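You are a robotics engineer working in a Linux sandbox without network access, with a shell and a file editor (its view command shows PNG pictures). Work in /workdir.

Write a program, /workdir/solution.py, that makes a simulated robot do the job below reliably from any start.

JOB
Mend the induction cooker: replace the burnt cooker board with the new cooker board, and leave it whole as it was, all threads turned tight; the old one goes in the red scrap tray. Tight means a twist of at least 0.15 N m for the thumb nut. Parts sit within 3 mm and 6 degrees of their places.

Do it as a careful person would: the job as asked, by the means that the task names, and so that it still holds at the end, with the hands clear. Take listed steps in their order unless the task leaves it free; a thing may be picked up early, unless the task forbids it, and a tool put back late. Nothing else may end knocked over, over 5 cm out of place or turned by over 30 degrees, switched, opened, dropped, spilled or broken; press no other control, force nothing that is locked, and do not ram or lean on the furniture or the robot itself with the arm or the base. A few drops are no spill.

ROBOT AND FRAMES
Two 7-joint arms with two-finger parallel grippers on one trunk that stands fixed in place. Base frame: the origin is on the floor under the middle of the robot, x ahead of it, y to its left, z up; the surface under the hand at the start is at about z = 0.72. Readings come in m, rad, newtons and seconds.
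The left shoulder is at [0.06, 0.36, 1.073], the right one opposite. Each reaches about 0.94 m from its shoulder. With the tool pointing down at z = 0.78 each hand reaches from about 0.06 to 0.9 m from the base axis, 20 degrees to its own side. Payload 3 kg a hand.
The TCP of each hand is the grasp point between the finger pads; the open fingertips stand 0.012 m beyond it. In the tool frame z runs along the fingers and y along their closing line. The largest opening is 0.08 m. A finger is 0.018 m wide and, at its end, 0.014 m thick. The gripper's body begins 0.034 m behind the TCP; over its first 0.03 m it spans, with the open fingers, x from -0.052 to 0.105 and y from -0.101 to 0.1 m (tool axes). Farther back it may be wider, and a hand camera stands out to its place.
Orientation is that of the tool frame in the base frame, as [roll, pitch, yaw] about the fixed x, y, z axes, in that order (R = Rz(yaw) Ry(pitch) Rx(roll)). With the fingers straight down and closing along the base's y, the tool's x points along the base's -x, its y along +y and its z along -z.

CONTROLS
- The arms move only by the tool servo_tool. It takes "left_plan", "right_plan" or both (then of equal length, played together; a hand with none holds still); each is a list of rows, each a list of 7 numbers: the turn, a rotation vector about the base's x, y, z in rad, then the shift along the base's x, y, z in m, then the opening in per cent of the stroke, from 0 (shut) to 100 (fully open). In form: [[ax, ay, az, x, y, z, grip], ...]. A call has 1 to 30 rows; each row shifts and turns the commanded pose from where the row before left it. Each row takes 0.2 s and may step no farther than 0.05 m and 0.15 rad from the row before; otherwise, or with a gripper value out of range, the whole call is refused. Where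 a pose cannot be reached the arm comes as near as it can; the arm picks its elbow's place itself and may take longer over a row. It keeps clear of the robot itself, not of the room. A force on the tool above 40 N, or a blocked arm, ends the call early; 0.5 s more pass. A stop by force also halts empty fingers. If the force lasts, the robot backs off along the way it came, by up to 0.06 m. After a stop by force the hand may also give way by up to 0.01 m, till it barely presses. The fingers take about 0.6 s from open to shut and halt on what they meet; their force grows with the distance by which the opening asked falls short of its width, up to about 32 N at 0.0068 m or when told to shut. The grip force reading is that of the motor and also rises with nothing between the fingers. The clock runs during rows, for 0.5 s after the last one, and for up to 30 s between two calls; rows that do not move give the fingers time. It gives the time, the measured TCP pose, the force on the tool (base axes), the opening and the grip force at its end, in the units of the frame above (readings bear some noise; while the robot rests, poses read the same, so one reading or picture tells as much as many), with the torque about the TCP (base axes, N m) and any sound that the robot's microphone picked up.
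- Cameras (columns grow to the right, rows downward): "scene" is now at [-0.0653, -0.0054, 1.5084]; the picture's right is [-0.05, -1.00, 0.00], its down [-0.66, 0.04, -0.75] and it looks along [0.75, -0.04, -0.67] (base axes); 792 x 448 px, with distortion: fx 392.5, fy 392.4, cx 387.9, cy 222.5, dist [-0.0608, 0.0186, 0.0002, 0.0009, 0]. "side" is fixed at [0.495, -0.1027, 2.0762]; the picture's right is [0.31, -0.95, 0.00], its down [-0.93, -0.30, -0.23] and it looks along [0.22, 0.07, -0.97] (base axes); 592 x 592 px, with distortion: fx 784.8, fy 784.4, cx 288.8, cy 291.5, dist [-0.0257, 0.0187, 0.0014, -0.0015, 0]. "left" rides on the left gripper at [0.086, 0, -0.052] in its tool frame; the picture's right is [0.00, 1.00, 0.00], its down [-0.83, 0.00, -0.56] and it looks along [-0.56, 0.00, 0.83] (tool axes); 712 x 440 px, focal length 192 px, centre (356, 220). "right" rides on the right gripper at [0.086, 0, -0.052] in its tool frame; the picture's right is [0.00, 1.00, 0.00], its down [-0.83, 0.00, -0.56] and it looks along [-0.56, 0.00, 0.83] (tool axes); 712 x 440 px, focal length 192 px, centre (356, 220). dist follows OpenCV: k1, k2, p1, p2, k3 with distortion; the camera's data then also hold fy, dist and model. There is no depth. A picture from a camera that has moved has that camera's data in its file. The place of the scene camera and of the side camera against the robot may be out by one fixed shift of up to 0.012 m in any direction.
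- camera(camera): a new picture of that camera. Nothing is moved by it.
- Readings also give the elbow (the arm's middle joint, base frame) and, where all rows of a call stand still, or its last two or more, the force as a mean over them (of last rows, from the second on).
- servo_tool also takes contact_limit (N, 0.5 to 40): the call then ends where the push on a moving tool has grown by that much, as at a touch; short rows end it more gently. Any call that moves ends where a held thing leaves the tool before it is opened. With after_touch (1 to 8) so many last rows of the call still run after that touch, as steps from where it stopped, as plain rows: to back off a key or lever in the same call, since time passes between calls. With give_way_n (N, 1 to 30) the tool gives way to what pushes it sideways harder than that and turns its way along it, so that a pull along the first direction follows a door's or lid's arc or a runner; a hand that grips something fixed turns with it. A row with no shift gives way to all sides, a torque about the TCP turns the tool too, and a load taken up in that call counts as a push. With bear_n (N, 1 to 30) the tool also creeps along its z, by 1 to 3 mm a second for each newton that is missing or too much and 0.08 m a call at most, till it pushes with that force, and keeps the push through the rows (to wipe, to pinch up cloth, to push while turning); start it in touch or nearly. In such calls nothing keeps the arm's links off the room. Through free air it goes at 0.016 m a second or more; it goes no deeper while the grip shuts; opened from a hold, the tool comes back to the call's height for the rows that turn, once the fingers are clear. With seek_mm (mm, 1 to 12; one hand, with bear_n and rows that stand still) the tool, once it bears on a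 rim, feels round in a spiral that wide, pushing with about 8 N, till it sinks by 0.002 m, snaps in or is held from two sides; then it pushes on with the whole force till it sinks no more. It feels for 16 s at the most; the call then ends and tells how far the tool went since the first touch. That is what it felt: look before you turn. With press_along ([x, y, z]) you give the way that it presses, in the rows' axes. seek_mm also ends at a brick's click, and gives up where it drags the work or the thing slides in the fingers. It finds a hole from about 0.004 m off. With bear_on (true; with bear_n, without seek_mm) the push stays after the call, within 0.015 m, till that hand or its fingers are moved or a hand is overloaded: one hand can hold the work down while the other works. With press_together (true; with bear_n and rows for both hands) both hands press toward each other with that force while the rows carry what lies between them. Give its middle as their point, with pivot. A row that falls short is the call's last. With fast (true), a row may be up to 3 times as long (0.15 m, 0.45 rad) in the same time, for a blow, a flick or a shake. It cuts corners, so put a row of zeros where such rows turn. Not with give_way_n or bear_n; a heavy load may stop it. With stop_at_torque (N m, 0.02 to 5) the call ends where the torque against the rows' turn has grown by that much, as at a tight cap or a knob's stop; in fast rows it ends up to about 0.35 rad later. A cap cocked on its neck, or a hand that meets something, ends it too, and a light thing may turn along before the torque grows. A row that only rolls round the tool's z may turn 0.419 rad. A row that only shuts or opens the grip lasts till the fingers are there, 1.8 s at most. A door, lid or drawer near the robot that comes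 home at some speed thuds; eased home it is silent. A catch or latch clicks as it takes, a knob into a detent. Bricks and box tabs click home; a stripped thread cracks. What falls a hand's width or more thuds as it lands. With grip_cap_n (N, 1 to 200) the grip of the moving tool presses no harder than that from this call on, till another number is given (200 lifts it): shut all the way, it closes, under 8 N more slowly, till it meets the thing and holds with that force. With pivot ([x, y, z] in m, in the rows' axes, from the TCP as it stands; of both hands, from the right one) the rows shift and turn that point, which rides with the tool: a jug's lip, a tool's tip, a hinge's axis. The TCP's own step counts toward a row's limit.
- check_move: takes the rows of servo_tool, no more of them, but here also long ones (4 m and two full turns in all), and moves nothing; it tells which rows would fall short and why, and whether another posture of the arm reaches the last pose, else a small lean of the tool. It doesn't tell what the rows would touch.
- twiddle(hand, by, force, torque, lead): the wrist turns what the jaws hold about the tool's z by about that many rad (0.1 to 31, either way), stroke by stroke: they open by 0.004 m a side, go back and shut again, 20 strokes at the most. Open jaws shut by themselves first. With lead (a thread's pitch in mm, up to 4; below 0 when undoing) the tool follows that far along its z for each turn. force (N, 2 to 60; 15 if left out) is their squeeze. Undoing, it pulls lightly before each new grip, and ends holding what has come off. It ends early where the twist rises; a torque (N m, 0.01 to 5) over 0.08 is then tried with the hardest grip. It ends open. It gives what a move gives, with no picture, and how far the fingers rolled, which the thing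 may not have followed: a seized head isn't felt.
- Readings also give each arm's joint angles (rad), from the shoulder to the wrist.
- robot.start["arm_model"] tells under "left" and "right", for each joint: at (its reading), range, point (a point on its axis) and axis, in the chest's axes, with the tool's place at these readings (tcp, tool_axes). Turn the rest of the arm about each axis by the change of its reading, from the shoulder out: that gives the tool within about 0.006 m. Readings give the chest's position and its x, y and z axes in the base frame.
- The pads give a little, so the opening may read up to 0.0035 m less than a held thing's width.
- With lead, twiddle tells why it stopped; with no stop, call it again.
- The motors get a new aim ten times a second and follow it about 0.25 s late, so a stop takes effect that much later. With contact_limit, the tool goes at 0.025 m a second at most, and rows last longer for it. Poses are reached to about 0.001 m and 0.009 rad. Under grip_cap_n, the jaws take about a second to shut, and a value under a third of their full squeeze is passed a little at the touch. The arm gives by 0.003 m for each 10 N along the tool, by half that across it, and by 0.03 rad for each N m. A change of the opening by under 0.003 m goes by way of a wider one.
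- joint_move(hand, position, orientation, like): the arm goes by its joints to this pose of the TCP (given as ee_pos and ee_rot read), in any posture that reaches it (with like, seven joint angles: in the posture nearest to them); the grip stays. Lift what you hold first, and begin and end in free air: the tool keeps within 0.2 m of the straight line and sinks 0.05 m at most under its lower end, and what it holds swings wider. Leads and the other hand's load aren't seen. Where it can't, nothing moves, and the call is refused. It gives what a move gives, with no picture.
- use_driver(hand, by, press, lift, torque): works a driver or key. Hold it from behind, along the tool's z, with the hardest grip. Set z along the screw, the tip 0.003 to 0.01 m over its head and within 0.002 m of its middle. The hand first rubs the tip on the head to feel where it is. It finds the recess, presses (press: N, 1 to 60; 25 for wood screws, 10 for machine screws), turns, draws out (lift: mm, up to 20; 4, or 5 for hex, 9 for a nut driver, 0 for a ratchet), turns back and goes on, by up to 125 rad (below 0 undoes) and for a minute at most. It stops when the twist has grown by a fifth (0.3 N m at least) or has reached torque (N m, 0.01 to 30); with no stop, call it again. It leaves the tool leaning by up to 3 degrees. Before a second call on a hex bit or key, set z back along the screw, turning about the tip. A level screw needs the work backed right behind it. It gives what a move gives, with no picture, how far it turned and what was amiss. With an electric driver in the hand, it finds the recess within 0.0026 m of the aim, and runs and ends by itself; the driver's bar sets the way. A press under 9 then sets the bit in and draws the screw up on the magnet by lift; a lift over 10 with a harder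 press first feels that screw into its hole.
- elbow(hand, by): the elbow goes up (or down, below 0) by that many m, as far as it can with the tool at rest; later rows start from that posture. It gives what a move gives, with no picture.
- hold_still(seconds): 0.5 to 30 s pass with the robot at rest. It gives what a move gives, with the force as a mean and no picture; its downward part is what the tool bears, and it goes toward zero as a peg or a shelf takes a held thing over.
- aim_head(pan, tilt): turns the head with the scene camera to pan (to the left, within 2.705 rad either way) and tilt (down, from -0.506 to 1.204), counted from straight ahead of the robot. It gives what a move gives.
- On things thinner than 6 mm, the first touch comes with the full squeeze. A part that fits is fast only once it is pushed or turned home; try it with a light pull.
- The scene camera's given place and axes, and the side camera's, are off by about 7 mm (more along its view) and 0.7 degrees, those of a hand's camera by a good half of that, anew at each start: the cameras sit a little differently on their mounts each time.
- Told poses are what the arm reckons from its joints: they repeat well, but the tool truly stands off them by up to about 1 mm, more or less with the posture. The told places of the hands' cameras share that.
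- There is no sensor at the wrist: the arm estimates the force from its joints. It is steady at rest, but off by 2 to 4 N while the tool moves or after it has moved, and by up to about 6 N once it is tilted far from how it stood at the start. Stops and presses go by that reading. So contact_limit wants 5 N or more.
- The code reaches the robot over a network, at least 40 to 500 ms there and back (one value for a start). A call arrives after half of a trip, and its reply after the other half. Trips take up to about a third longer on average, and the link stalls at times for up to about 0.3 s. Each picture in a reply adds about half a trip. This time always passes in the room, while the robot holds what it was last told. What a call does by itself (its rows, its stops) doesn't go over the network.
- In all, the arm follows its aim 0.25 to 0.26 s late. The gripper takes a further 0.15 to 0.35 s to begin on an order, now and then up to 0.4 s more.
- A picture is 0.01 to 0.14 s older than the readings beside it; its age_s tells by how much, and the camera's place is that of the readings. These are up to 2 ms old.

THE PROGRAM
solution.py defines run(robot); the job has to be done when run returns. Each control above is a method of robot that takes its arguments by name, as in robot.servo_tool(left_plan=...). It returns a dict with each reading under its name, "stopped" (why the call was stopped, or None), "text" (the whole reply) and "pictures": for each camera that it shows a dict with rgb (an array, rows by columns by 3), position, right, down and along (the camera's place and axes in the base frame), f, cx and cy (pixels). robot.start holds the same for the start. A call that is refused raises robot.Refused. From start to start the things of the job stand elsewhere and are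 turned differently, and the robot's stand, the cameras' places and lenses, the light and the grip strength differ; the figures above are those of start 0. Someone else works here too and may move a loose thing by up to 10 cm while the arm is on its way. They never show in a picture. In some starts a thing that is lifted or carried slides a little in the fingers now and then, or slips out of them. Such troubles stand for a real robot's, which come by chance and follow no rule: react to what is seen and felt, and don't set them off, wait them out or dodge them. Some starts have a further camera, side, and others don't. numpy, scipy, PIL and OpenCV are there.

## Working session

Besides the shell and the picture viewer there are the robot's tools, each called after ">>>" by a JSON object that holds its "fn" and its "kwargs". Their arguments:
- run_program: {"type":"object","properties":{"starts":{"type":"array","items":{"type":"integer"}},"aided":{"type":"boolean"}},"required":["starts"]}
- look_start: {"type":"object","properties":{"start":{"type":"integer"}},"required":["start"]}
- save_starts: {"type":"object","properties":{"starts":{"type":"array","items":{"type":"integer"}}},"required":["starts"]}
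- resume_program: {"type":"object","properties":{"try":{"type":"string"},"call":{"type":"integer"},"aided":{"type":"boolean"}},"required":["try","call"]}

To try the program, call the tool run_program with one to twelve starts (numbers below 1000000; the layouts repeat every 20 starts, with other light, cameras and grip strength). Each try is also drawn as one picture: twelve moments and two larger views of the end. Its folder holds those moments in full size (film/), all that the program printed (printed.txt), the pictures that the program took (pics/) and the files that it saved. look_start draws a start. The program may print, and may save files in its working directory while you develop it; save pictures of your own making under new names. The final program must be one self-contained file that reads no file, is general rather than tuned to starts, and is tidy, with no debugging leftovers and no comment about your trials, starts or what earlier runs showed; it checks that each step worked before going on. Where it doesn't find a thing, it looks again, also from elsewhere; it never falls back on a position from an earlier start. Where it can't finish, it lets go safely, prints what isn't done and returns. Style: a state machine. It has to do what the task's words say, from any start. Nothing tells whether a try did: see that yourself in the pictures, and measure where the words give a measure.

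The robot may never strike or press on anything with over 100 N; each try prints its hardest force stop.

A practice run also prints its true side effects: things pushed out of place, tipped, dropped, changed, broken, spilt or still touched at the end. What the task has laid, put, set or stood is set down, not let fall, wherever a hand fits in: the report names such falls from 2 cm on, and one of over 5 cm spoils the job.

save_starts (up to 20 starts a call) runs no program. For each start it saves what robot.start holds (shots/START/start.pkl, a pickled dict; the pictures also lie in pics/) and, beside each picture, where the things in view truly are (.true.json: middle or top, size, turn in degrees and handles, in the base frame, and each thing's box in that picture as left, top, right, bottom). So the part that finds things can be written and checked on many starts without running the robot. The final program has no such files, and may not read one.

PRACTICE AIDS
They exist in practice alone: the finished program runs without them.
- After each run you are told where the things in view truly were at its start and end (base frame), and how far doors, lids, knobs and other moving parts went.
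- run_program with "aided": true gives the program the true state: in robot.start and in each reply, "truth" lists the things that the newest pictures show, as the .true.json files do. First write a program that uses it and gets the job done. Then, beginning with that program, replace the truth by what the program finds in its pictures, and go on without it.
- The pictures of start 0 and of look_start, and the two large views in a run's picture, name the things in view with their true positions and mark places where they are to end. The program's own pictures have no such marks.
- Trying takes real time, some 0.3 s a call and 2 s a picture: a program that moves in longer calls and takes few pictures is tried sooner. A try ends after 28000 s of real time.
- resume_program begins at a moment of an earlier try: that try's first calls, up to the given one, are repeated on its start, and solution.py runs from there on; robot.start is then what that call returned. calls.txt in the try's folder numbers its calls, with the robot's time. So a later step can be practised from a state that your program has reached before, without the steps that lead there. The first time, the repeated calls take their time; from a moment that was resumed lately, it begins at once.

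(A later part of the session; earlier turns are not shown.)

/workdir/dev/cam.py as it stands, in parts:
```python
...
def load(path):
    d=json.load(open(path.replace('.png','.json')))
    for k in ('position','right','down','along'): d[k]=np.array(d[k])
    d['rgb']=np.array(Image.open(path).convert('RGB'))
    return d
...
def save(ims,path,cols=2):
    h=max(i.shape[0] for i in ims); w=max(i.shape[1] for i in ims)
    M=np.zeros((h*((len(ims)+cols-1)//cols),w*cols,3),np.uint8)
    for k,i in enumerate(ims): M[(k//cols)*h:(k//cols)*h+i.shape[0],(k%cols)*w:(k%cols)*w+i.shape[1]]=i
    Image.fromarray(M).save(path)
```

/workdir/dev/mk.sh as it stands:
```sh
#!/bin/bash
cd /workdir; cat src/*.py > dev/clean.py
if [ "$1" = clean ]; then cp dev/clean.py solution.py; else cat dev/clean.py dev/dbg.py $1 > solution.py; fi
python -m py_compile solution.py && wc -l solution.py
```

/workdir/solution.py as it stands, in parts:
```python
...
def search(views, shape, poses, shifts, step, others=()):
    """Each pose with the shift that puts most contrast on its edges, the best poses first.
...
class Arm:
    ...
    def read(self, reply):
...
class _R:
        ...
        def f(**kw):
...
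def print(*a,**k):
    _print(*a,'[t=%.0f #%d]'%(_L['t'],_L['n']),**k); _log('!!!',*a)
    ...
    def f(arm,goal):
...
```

>>> {"fn": "run_program", "kwargs": {"starts": [82,87,91,64,66,69,75,76,77,78,79,84], "aided": true}}

```text
start 82: the program ran to its end; ended at 1195 s after 665 calls; force stops 0; side effects: none; picture: runs/027_start82/film.png
truly, at the start (base frame, m): new cooker board middle [0.727, -0.207, 0.744], turned 62.0 degrees; heating coil middle [0.757, 0.01, 0.769], turned -90.0 degrees; thumb nut middle [0.808, -0.069, 0.772], turned -90.0 degrees; thumb nut middle [0.808, 0.089, 0.772], turned -90.0 degrees; thumb nut middle [0.663, 0.01, 0.772], turned -90.0 degrees; burnt cooker board middle [0.815, 0.01, 0.744], turned -90.0 degrees; scrap top [0.832, 0.306, 0.724], turned -113.0 degrees; spare board pad middle [0.783, -0.253, 0.725], turned -92.0 degrees; opened induction cooker middle [0.745, 0.01, 0.745], turned -90.0 degrees; red scrap tray middle [0.832, 0.306, 0.731], turned -113.0 degrees
truly, at the end (base frame, m): new cooker board middle [0.81, 0.01, 0.744], turned -89.0 degrees; heating coil middle [0.753, 0.009, 0.769], turned -89.0 degrees; thumb nut middle [0.805, -0.069, 0.772], turned -6.0 degrees; thumb nut middle [0.802, 0.088, 0.772], turned 4.0 degrees; thumb nut middle [0.659, 0.007, 0.772], turned 1.0 degrees; burnt cooker board middle [0.832, 0.306, 0.738], turned 67.0 degrees; scrap top [0.832, 0.306, 0.724], turned -113.0 degrees; spare board pad middle [0.783, -0.253, 0.725], turned -92.0 degrees; red scrap tray middle [0.832, 0.306, 0.731], turned -113.0 degrees
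DROP burnt board 14 24 #241
While trying to put the burnt board in the tray: practice drop [t=468 #242]
While trying to put the burnt board in the tray: the hand met something on its way down [t=503 #256]
While trying to put the burnt board in the tray: the hand met something on its way down [t=520 #266]
While trying to set the front thumb nut on its thread: the front thumb nut is not where it was [t=842 #459]
The cooker is mended. [t=1195 #665]

start 87: the program ran to its end; ended at 1505 s after 694 calls; force stops 0; side effects: none; picture: runs/027_start87/film.png
truly, at the start (base frame, m): new cooker board middle [0.798, -0.409, 0.743], turned 52.0 degrees; heating coil middle [0.757, -0.09, 0.769], turned -90.0 degrees; thumb nut middle [0.808, -0.169, 0.772], turned -90.0 degrees; thumb nut middle [0.808, -0.011, 0.772], turned -90.0 degrees; thumb nut middle [0.663, -0.09, 0.772], turned -90.0 degrees; burnt cooker board middle [0.815, -0.09, 0.744], turned -90.0 degrees; scrap top [0.764, 0.21, 0.724], turned -55.0 degrees; opened induction cooker middle [0.745, -0.09, 0.745], turned -90.0 degrees; red scrap tray middle [0.764, 0.21, 0.731], turned -55.0 degrees; spare board pad middle [0.844, -0.335, 0.725], turned -110.0 degrees
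truly, at the end (base frame, m): new cooker board middle [0.811, -0.09, 0.744], turned -91.0 degrees; heating coil middle [0.755, -0.09, 0.769], turned -91.0 degrees; thumb nut middle [0.804, -0.169, 0.772], turned -6.0 degrees; thumb nut middle [0.806, -0.011, 0.772], turned 8.0 degrees; thumb nut middle [0.66, -0.089, 0.772], turned -3.0 degrees; burnt cooker board middle [0.765, 0.209, 0.738], turned -54.0 degrees; scrap top [0.765, 0.21, 0.724], turned -55.0 degrees; red scrap tray middle [0.765, 0.21, 0.731], turned -55.0 degrees; spare board pad middle [0.844, -0.335, 0.725], turned -110.0 degrees; opened induction cooker middle [0.742, -0.089, 0.745], turned -91.0 degrees
DROP burnt board 2 18 #248
While trying to put the burnt board in the tray: practice drop [t=577 #249]
While trying to put the new board in its seat: the new board is not where it was [t=661 #291]
DROP new board 21 25 #311
While trying to put the new board in its seat: practice drop [t=708 #312]
DROP coil 5 24 #356
While trying to put the coil in its seat: practice drop [t=797 #357]
DROP right thumb nut 0 26 #564
While trying to set the right thumb nut on its thread: practice drop [t=1246 #565]
The cooker is mended. [t=1505 #694]

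start 91: the program ran to its end; ended at 1047 s after 590 calls; force stops 0; side effects: none; picture: runs/027_start91/film.png
truly, at the start (base frame, m): new cooker board middle [0.822, -0.251, 0.744], turned 142.0 degrees; heating coil middle [0.757, 0.01, 0.769], turned -90.0 degrees; thumb nut middle [0.808, -0.069, 0.772], turned -90.0 degrees; thumb nut middle [0.808, 0.089, 0.772], turned -90.0 degrees; thumb nut middle [0.663, 0.01, 0.772], turned -90.0 degrees; burnt cooker board middle [0.815, 0.01, 0.744], turned -90.0 degrees; scrap top [0.782, 0.306, 0.724], turned -113.0 degrees; red scrap tray middle [0.782, 0.306, 0.731], turned -113.0 degrees; opened induction cooker middle [0.745, 0.01, 0.745], turned -90.0 degrees
truly, at the end (base frame, m): new cooker board middle [0.81, 0.009, 0.744], turned -89.0 degrees; heating coil middle [0.754, 0.008, 0.769], turned -89.0 degrees; thumb nut middle [0.805, -0.07, 0.772], turned 60.0 degrees; thumb nut middle [0.803, 0.087, 0.772], turned 5.0 degrees; thumb nut middle [0.659, 0.007, 0.772], turned 13.0 degrees; burnt cooker board middle [0.783, 0.308, 0.738], turned 67.0 degrees; scrap top [0.782, 0.306, 0.724], turned -113.0 degrees; red scrap tray middle [0.782, 0.306, 0.731], turned -113.0 degrees; spare board pad middle [0.853, -0.243, 0.725], turned -83.0 degrees
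DROP right thumb nut 14 22 #94
While trying to unscrew the right thumb nut: practice drop [t=178 #95]
DROP left thumb nut 1 13 #317
While trying to set the left thumb nut on its thread: practice drop [t=570 #318]
The cooker is mended. [t=1047 #590]

start 64: the program ran to its end; ended at 1196 s after 656 calls; force stops 0; side effects: none; picture: runs/027_start64/film.png
truly, at the start (base frame, m): new cooker board middle [0.816, -0.296, 0.744], turned 33.0 degrees; heating coil middle [0.757, 0.01, 0.769], turned -90.0 degrees; thumb nut middle [0.808, -0.069, 0.772], turned -90.0 degrees; thumb nut middle [0.808, 0.089, 0.772], turned -90.0 degrees; thumb nut middle [0.663, 0.01, 0.772], turned -90.0 degrees; burnt cooker board middle [0.815, 0.01, 0.744], turned -90.0 degrees; scrap top [0.803, 0.277, 0.724], turned -101.0 degrees; red scrap tray middle [0.803, 0.277, 0.731], turned -101.0 degrees; spare board pad middle [0.789, -0.257, 0.725], turned -108.0 degrees; opened induction cooker middle [0.745, 0.01, 0.745], turned -90.0 degrees
truly, at the end (base frame, m): new cooker board middle [0.811, 0.008, 0.744], turned -90.0 degrees; heating coil middle [0.754, 0.008, 0.769], turned -90.0 degrees; thumb nut middle [0.803, -0.071, 0.772], turned -8.0 degrees; thumb nut middle [0.805, 0.086, 0.772], turned -15.0 degrees; thumb nut middle [0.659, 0.009, 0.772], turned 4.0 degrees; burnt cooker board middle [0.803, 0.276, 0.738], turned -101.0 degrees; scrap top [0.803, 0.277, 0.724], turned -101.0 degrees; spare board pad middle [0.789, -0.257, 0.725], turned -108.0 degrees; red scrap tray middle [0.803, 0.277, 0.731], turned -101.0 degrees
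DROP coil 4 19 #220
While trying to lift out the coil: practice drop [t=420 #221]
DROP new board 16 21 #310
While trying to put the new board in its seat: practice drop [t=579 #311]
DROP left thumb nut 3 13 #386
While trying to set the left thumb nut on its thread: practice drop [t=716 #387]
The cooker is mended. [t=1196 #656]

start 66: the program ran to its end; ended at 1248 s after 696 calls; force stops 0; side effects: none; picture: runs/027_start66/film.png
truly, at the start (base frame, m): new cooker board middle [0.704, -0.253, 0.741], turned -94.0 degrees; heating coil middle [0.757, 0.01, 0.769], turned -90.0 degrees; thumb nut middle [0.808, -0.069, 0.772], turned -90.0 degrees; thumb nut middle [0.808, 0.089, 0.772], turned -90.0 degrees; thumb nut middle [0.663, 0.01, 0.772], turned -90.0 degrees; burnt cooker board middle [0.815, 0.01, 0.744], turned -90.0 degrees; scrap top [0.811, 0.334, 0.724], turned -81.0 degrees; opened induction cooker middle [0.745, 0.01, 0.745], turned -90.0 degrees; red scrap tray middle [0.811, 0.334, 0.731], turned -81.0 degrees; spare board pad middle [0.798, -0.245, 0.725], turned -82.0 degrees
truly, at the end (base frame, m): new cooker board middle [0.81, 0.009, 0.744], turned -89.0 degrees; heating coil middle [0.752, 0.008, 0.769], turned -89.0 degrees; thumb nut middle [0.805, -0.07, 0.772], turned 22.0 degrees; thumb nut middle [0.802, 0.088, 0.772], turned 24.0 degrees; thumb nut middle [0.658, 0.007, 0.772], turned 111.0 degrees; burnt cooker board middle [0.81, 0.334, 0.738], turned -80.0 degrees; scrap top [0.811, 0.334, 0.724], turned -81.0 degrees; red scrap tray middle [0.811, 0.334, 0.731], turned -81.0 degrees; spare board pad middle [0.798, -0.245, 0.725], turned -82.0 degrees
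DROP right thumb nut 11 22 #97
While trying to unscrew the right thumb nut: practice drop [t=189 #98]
DROP coil 17 22 #223
While trying to lift out the coil: practice drop [t=447 #224]
DROP burnt board 5 19 #259
While trying to put the burnt board in the tray: practice drop [t=504 #260]
DROP front thumb nut 16 29 #461
While trying to set the front thumb nut on its thread: practice drop [t=851 #462]
The cooker is mended. [t=1248 #696]

start 69: the program ran to its end; ended at 1485 s after 767 calls; force stops 0; side effects: none; picture: runs/027_start69/film.png
truly, at the start (base frame, m): new cooker board middle [0.798, -0.339, 0.744], turned -71.0 degrees; heating coil middle [0.757, 0.01, 0.769], turned -90.0 degrees; thumb nut middle [0.808, -0.069, 0.772], turned -90.0 degrees; thumb nut middle [0.808, 0.089, 0.772], turned -90.0 degrees; thumb nut middle [0.663, 0.01, 0.772], turned -90.0 degrees; burnt cooker board middle [0.815, 0.01, 0.744], turned -90.0 degrees; scrap top [0.794, 0.282, 0.724], turned -113.0 degrees; red scrap tray middle [0.794, 0.282, 0.731], turned -113.0 degrees; opened induction cooker middle [0.745, 0.01, 0.745], turned -90.0 degrees
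truly, at the end (base frame, m): new cooker board middle [0.809, 0.006, 0.744], turned -91.0 degrees; heating coil middle [0.752, 0.006, 0.769], turned -91.0 degrees; thumb nut middle [0.801, -0.073, 0.772], turned -5.0 degrees; thumb nut middle [0.804, 0.085, 0.772], turned 144.0 degrees; thumb nut middle [0.657, 0.009, 0.772], turned -1.0 degrees; burnt cooker board middle [0.793, 0.283, 0.738], turned 66.0 degrees; scrap top [0.794, 0.282, 0.724], turned -113.0 degrees; red scrap tray middle [0.794, 0.282, 0.731], turned -113.0 degrees; spare board pad middle [0.792, -0.256, 0.725], turned -113.0 degrees
DROP left thumb nut 1 8 #203
While trying to unscrew the left thumb nut: practice drop [t=428 #204]
While trying to lay the fallen left thumb nut aside: the left thumb nut is not to be seen [t=609 #270]
DROP new board 3 19 #372
While trying to put the new board in its seat: practice drop [t=795 #373]
While trying to set the front thumb nut on its thread: the front thumb nut is not where it was [t=1088 #541]
While trying to set the right thumb nut on its thread: stopped in row 11 (right hand): the held thing left the tool [t=1270 #643]
The cooker is mended. [t=1484 #767]

start 75: the program ran to its end; ended at 1477 s after 696 calls; force stops 0; side effects: none; picture: runs/027_start75/film.png
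truly, at the start (base frame, m): new cooker board middle [0.839, -0.23, 0.744], turned 76.0 degrees; heating coil middle [0.757, 0.01, 0.769], turned -90.0 degrees; thumb nut middle [0.808, -0.069, 0.772], turned -90.0 degrees; thumb nut middle [0.808, 0.089, 0.772], turned -90.0 degrees; thumb nut middle [0.663, 0.01, 0.772], turned -90.0 degrees; burnt cooker board middle [0.815, 0.01, 0.744], turned -90.0 degrees; scrap top [0.849, 0.287, 0.724], turned -100.0 degrees; opened induction cooker middle [0.745, 0.01, 0.745], turned -90.0 degrees; spare board pad middle [0.866, -0.243, 0.725], turned -100.0 degrees; red scrap tray middle [0.849, 0.287, 0.731], turned -100.0 degrees
truly, at the end (base frame, m): new cooker board middle [0.816, 0.01, 0.744], turned -89.0 degrees; heating coil middle [0.759, 0.01, 0.769], turned -90.0 degrees; thumb nut middle [0.81, -0.069, 0.772], turned 1.0 degrees; thumb nut middle [0.809, 0.089, 0.772], turned 30.0 degrees; thumb nut middle [0.664, 0.009, 0.772], turned 2.0 degrees; burnt cooker board middle [0.84, 0.287, 0.738], turned -100.0 degrees; scrap top [0.849, 0.287, 0.724], turned -100.0 degrees; red scrap tray middle [0.849, 0.287, 0.731], turned -100.0 degrees; spare board pad middle [0.867, -0.243, 0.725], turned -100.0 degrees
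DROP burnt board 0 2 #248
While trying to put the burnt board in the tray: practice drop [t=576 #249]
DROP new board 2 23 #269
While trying to put the new board in its seat: practice drop [t=619 #270]
DROP coil 0 19 #343
While trying to put the coil in its seat: practice drop [t=762 #344]
While trying to set the left thumb nut on its thread: the fingers missed the left thumb nut [t=824 #380]
DROP left thumb nut 8 15 #397
While trying to set the left thumb nut on its thread: practice drop [t=858 #398]
The cooker is mended. [t=1477 #696]

start 76: the program ran to its end; ended at 1090 s after 638 calls; force stops 0; side effects: none; picture: runs/027_start76/film.png
truly, at the start (base frame, m): new cooker board middle [0.724, -0.247, 0.743], turned 15.0 degrees; heating coil middle [0.757, 0.01, 0.769], turned -90.0 degrees; thumb nut middle [0.808, -0.069, 0.772], turned -90.0 degrees; thumb nut middle [0.808, 0.089, 0.772], turned -90.0 degrees; thumb nut middle [0.663, 0.01, 0.772], turned -90.0 degrees; burnt cooker board middle [0.815, 0.01, 0.744], turned -90.0 degrees; scrap top [0.777, 0.325, 0.724], turned -85.0 degrees; red scrap tray middle [0.777, 0.325, 0.731], turned -85.0 degrees; opened induction cooker middle [0.745, 0.01, 0.745], turned -90.0 degrees; spare board pad middle [0.817, -0.24, 0.725], turned -120.0 degrees
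truly, at the end (base frame, m): new cooker board middle [0.807, 0.005, 0.744], turned -90.0 degrees; heating coil middle [0.75, 0.004, 0.769], turned -90.0 degrees; thumb nut middle [0.801, -0.074, 0.772], turned -7.0 degrees; thumb nut middle [0.801, 0.084, 0.772], turned -11.0 degrees; thumb nut middle [0.656, 0.005, 0.772], turned 3.0 degrees; burnt cooker board middle [0.778, 0.324, 0.738], turned -85.0 degrees; scrap top [0.777, 0.325, 0.724], turned -85.0 degrees; red scrap tray middle [0.777, 0.325, 0.731], turned -85.0 degrees; spare board pad middle [0.817, -0.24, 0.725], turned -120.0 degrees
DROP new board 16 21 #292
While trying to put the new board in its seat: practice drop [t=536 #293]
The cooker is mended. [t=1090 #638]

start 77: the program ran to its end; ended at 1242 s after 737 calls; force stops 0; side effects: none; picture: runs/027_start77/film.png
truly, at the start (base frame, m): new cooker board middle [0.756, -0.291, 0.744], turned -4.0 degrees; heating coil middle [0.757, 0.01, 0.769], turned -90.0 degrees; thumb nut middle [0.808, -0.069, 0.772], turned -90.0 degrees; thumb nut middle [0.808, 0.089, 0.772], turned -90.0 degrees; thumb nut middle [0.663, 0.01, 0.772], turned -90.0 degrees; burnt cooker board middle [0.815, 0.01, 0.744], turned -90.0 degrees; scrap top [0.808, 0.322, 0.724], turned -84.0 degrees; spare board pad middle [0.818, -0.234, 0.725], turned -95.0 degrees; opened induction cooker middle [0.745, 0.01, 0.745], turned -90.0 degrees; red scrap tray middle [0.808, 0.322, 0.731], turned -84.0 degrees
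truly, at the end (base frame, m): new cooker board middle [0.798, 0.007, 0.744], turned -90.0 degrees; heating coil middle [0.741, 0.007, 0.769], turned -90.0 degrees; thumb nut middle [0.791, -0.072, 0.772], turned 59.0 degrees; thumb nut middle [0.792, 0.086, 0.772], turned -130.0 degrees; thumb nut middle [0.646, 0.007, 0.772], turned 2.0 degrees; burnt cooker board middle [0.806, 0.322, 0.738], turned -84.0 degrees; scrap top [0.808, 0.322, 0.724], turned -84.0 degrees; red scrap tray middle [0.808, 0.322, 0.731], turned -84.0 degrees; spare board pad middle [0.818, -0.234, 0.725], turned -95.0 degrees
DROP right thumb nut 7 22 #102
While trying to unscrew the right thumb nut: practice drop [t=179 #103]
DROP coil 11 22 #229
While trying to lift out the coil: practice drop [t=427 #230]
DROP burnt board 9 16 #265
While trying to put the burnt board in the tray: practice drop [t=482 #266]
DROP new board 14 23 #335
While trying to put the new board in its seat: practice drop [t=602 #336]
The cooker is mended. [t=1242 #737]

start 78: the program ran to its end; ended at 1216 s after 709 calls; force stops 0; side effects: none; picture: runs/027_start78/film.png
truly, at the start (base frame, m): new cooker board middle [0.798, -0.226, 0.744], turned 95.0 degrees; heating coil middle [0.757, 0.01, 0.769], turned -90.0 degrees; thumb nut middle [0.808, -0.069, 0.772], turned -90.0 degrees; thumb nut middle [0.808, 0.089, 0.772], turned -90.0 degrees; thumb nut middle [0.663, 0.01, 0.772], turned -90.0 degrees; burnt cooker board middle [0.815, 0.01, 0.744], turned -90.0 degrees; scrap top [0.763, 0.312, 0.724], turned -86.0 degrees; red scrap tray middle [0.763, 0.312, 0.731], turned -86.0 degrees; spare board pad middle [0.829, -0.222, 0.725], turned -96.0 degrees; opened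 induction cooker middle [0.745, 0.01, 0.745], turned -90.0 degrees
truly, at the end (base frame, m): new cooker board middle [0.81, 0.01, 0.744], turned -89.0 degrees; heating coil middle [0.753, 0.01, 0.769], turned -89.0 degrees; thumb nut middle [0.804, -0.068, 0.772], turned 6.0 degrees; thumb nut middle [0.803, 0.089, 0.772], turned -13.0 degrees; thumb nut middle [0.658, 0.009, 0.772], turned 134.0 degrees; burnt cooker board middle [0.763, 0.311, 0.738], turned -87.0 degrees; scrap top [0.763, 0.312, 0.724], turned -86.0 degrees; red scrap tray middle [0.763, 0.312, 0.731], turned -86.0 degrees; spare board pad middle [0.829, -0.222, 0.725], turned -96.0 degrees
DROP coil 7 22 #220
While trying to lift out the coil: practice drop [t=422 #221]
DROP burnt board 0 18 #256
While trying to put the burnt board in the tray: practice drop [t=478 #257]
While trying to set the front thumb nut on its thread: stopped in row 14 (right hand): the held thing left the tool [t=776 #439]
While trying to set the front thumb nut on its thread: stopped in row 15 (right hand): the held thing left the tool [t=813 #463]
The cooker is mended. [t=1216 #709]

start 79: the program ran to its end; ended at 1233 s after 685 calls; force stops 0; side effects: none; picture: runs/027_start79/film.png
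truly, at the start (base frame, m): new cooker board middle [0.685, -0.194, 0.741], turned 86.0 degrees; heating coil middle [0.757, 0.01, 0.769], turned -90.0 degrees; thumb nut middle [0.808, -0.069, 0.772], turned -90.0 degrees; thumb nut middle [0.808, 0.089, 0.772], turned -90.0 degrees; thumb nut middle [0.663, 0.01, 0.772], turned -90.0 degrees; burnt cooker board middle [0.815, 0.01, 0.744], turned -90.0 degrees; scrap top [0.797, 0.314, 0.724], turned -100.0 degrees; opened induction cooker middle [0.745, 0.01, 0.745], turned -90.0 degrees; spare board pad middle [0.769, -0.229, 0.725], turned -92.0 degrees; red scrap tray middle [0.797, 0.314, 0.731], turned -100.0 degrees
truly, at the end (base frame, m): new cooker board middle [0.813, 0.008, 0.744], turned -90.0 degrees; heating coil middle [0.756, 0.009, 0.769], turned -90.0 degrees; thumb nut middle [0.807, -0.07, 0.772], turned 37.0 degrees; thumb nut middle [0.806, 0.087, 0.772], turned 2.0 degrees; thumb nut middle [0.662, 0.008, 0.772], turned 2.0 degrees; burnt cooker board middle [0.796, 0.313, 0.738], turned -99.0 degrees; scrap top [0.797, 0.314, 0.724], turned -100.0 degrees; red scrap tray middle [0.797, 0.314, 0.731], turned -100.0 degrees; spare board pad middle [0.769, -0.229, 0.725], turned -92.0 degrees
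DROP burnt board 12 18 #243
While trying to put the burnt board in the tray: practice drop [t=471 #244]
DROP coil 21 24 #344
While trying to put the coil in its seat: practice drop [t=651 #345]
While trying to set the right thumb nut on its thread: stopped in row 17 (right hand): the held thing left the tool [t=1026 #557]
The cooker is mended. [t=1233 #685]

start 84: the program ran to its end; ended at 1147 s after 614 calls; force stops 0; side effects: none; picture: runs/027_start84/film.png
truly, at the start (base frame, m): new cooker board middle [0.816, -0.296, 0.744], turned 33.0 degrees; heating coil middle [0.757, 0.01, 0.769], turned -90.0 degrees; thumb nut middle [0.808, -0.069, 0.772], turned -90.0 degrees; thumb nut middle [0.808, 0.089, 0.772], turned -90.0 degrees; thumb nut middle [0.663, 0.01, 0.772], turned -90.0 degrees; burnt cooker board middle [0.815, 0.01, 0.744], turned -90.0 degrees; scrap top [0.803, 0.277, 0.724], turned -101.0 degrees; spare board pad middle [0.789, -0.257, 0.725], turned -108.0 degrees; opened induction cooker middle [0.745, 0.01, 0.745], turned -90.0 degrees; red scrap tray middle [0.803, 0.277, 0.731], turned -101.0 degrees
truly, at the end (base frame, m): new cooker board middle [0.807, 0.006, 0.744], turned -91.0 degrees; heating coil middle [0.75, 0.006, 0.769], turned -91.0 degrees; thumb nut middle [0.8, -0.073, 0.772], turned 42.0 degrees; thumb nut middle [0.802, 0.085, 0.772], turned 9.0 degrees; thumb nut middle [0.656, 0.008, 0.772], turned 3.0 degrees; burnt cooker board middle [0.802, 0.276, 0.738], turned -101.0 degrees; scrap top [0.803, 0.277, 0.724], turned -101.0 degrees; spare board pad middle [0.789, -0.257, 0.725], turned -108.0 degrees; red scrap tray middle [0.803, 0.277, 0.731], turned -101.0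 degrees
DROP right thumb nut 12 22 #93
While trying to unscrew the right thumb nut: practice drop [t=182 #94]
While trying to unscrew the front thumb nut: stopped in row 23 (right hand): the held thing left the tool [t=294 #148]
DROP coil 15 18 #221
While trying to lift out the coil: practice drop [t=434 #222]
DROP new board 12 16 #286
While trying to put the new board in its seat: practice drop [t=547 #287]
While trying to put the coil in its seat: the coil is not where it was [t=610 #324]
The cooker is mended. [t=1147 #614]
```

```bash
cd /workdir && dev/mk.sh clean && python - <<'E'
import ast,re,collections
s=open('solution.py').read(); t=ast.parse(s)
names=collections.Counter(re.findall(r'[A-Za-z_]\w*',s))
for n in ast.walk(t):
    if isinstance(n,(ast.FunctionDef,ast.ClassDef)) and names[n.name]<2: print('unused def',n.name)
    if isinstance(n,ast.Name) and isinstance(n.ctx,ast.Store) and names[n.id]<2: print('unused',n.id)
    if isinstance(n,ast.Attribute) and isinstance(n.ctx,ast.Store) and names[n.attr]<2: print('unused attr',n.attr)
    if isinstance(n,ast.FunctionDef):
        body=ast.unparse(ast.Module(n.body,[]))
        for a in n.args.args:
            if a.arg not in('self','_') and not re.search(r'\b%s\b'%a.arg,body): print('unused arg',n.name,a.arg)
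print(max(len(l) for l in s.splitlines()), sum(len(l)>120 for l in s.splitlines()))
import glob,json
print({(f.split('_')[-1],bool(json.load(open(f)).get('dist'))) for f in glob.glob('shots/*/pics/*.json') if 'true' not in f})
E
grep -n "\.opening\|View(\|\.told\|reaches=" solution.py | cut -c1-140; awk 'length>120{print FILENAME": "FNR": "length}' src/*.py; ls runs/027_start77/pics | head -30 | tr '\n' ' '
```

```text
1700 solution.py
131 14
{('right.json', False), ('scene.json', True), ('side.json', True), ('left.json', False)}
340:        self.told = frame(Rotation.from_matrix(axes).as_matrix(), picture["position"])
341:        self.pose = self.told @ mount
351:        self.opening = opening
352:        self.tool = None if camera_in_tool is None else self.told @ inverse(camera_in_tool)
470:def refine(views, shape, pose, spread, others=(), reaches=(5, 4, 3, 2, 2, 1.5)):
870:        self.aim, self.opening = self.measured, FULL_OPENING
897:        return View(picture, self.mount, HAND_CAMERA, self.width)
932:        self.opening = self.opening if opening is None else min(opening, FULL_OPENING)
937:        return [[*rotation_vector(b[:3, :3] @ a[:3, :3].T), *(change[:3] / count), 100 * self.opening / FULL_OPENING]
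1159:                system.append(np.hstack([-view.told[:3, :3], np.eye(3, 2)]))
1165:            return [(view, view.told @ nudged(mount, values[:6]), whole.shape, nudged(rough, values[6:]), ()) for view in views]
1513:            arm.set_jaws(max(arm.opening, arm.width + 8 * MM))
src/c_parts.py: 91: 121
src/e_part.py: 125: 124
src/e_part.py: 241: 131
src/e_part.py: 272: 124
src/e_part.py: 286: 125
src/e_part.py: 304: 121
src/f_arm.py: 36: 127
src/f_arm.py: 146: 128
src/g_job.py: 124: 128
src/g_job.py: 294: 122
src/g_job.py: 359: 123
src/g_job.py: 386: 126
src/g_job.py: 508: 129
src/g_job.py: 519: 127
000_left.json 000_left.png 000_right.json 000_right.png 000_scene.json 000_scene.png 000_side.json 000_side.png 005_right.json 005_right.png 007_right.json 007_right.png 010_right.json 010_right.png 012_right.json 012_right.png 016_right.json 016_right.png 019_right.json 019_right.png 022_right.json 022_right.png 024_left.json 024_left.png 026_left.json 026_left.png 029_left.json 029_left.png 032_left.json 032_left.png 
```

```bash
cd /workdir && python - <<'E'
from PIL import Image
import glob
f=sorted(glob.glob('runs/027_start77/pics/*.png'))
a=Image.open('runs/027_start77/film/'+sorted(__import__('os').listdir('runs/027_start77/film'))[0]); print(a.size)
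ims=[Image.open(x).convert('RGB') for x in f if 'left' in x or 'right' in x][:12]
W=Image.new('RGB',(712*2,440*2))
for i,k in enumerate((0,1,2,7)): W.paste(ims[k],(712*(i%2),440*(i//2)))
W.save('pics/card.png')
E
```

```text
(640, 400)
```

View /workdir/runs/027_start77/film.png

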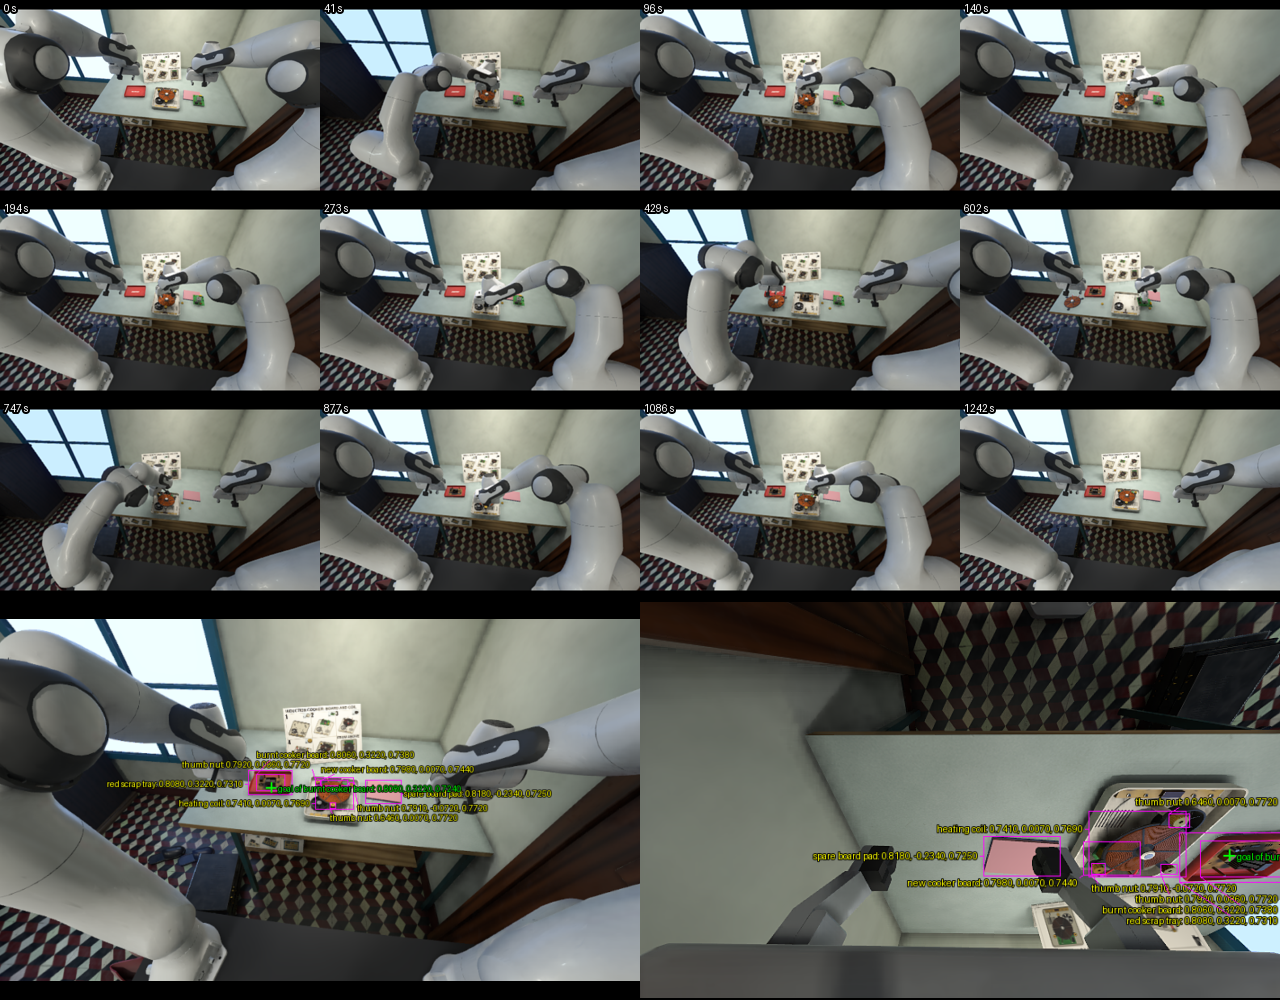

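```bash
cd /workdir && ls pics | head -80 | tr '\n' ' '; python - <<'E'
from PIL import Image
a=Image.open('start0/pics/000_scene.png'); print(a.size)
a=Image.open('runs/027_start77/pics/000_scene.png'); print(a.size); a.crop((330,90,470,190)).resize((1120,800),Image.LANCZOS).save('pics/card.png')
E
```

```text
card.png fp.png t.png (792, 448)
(792, 448)
```

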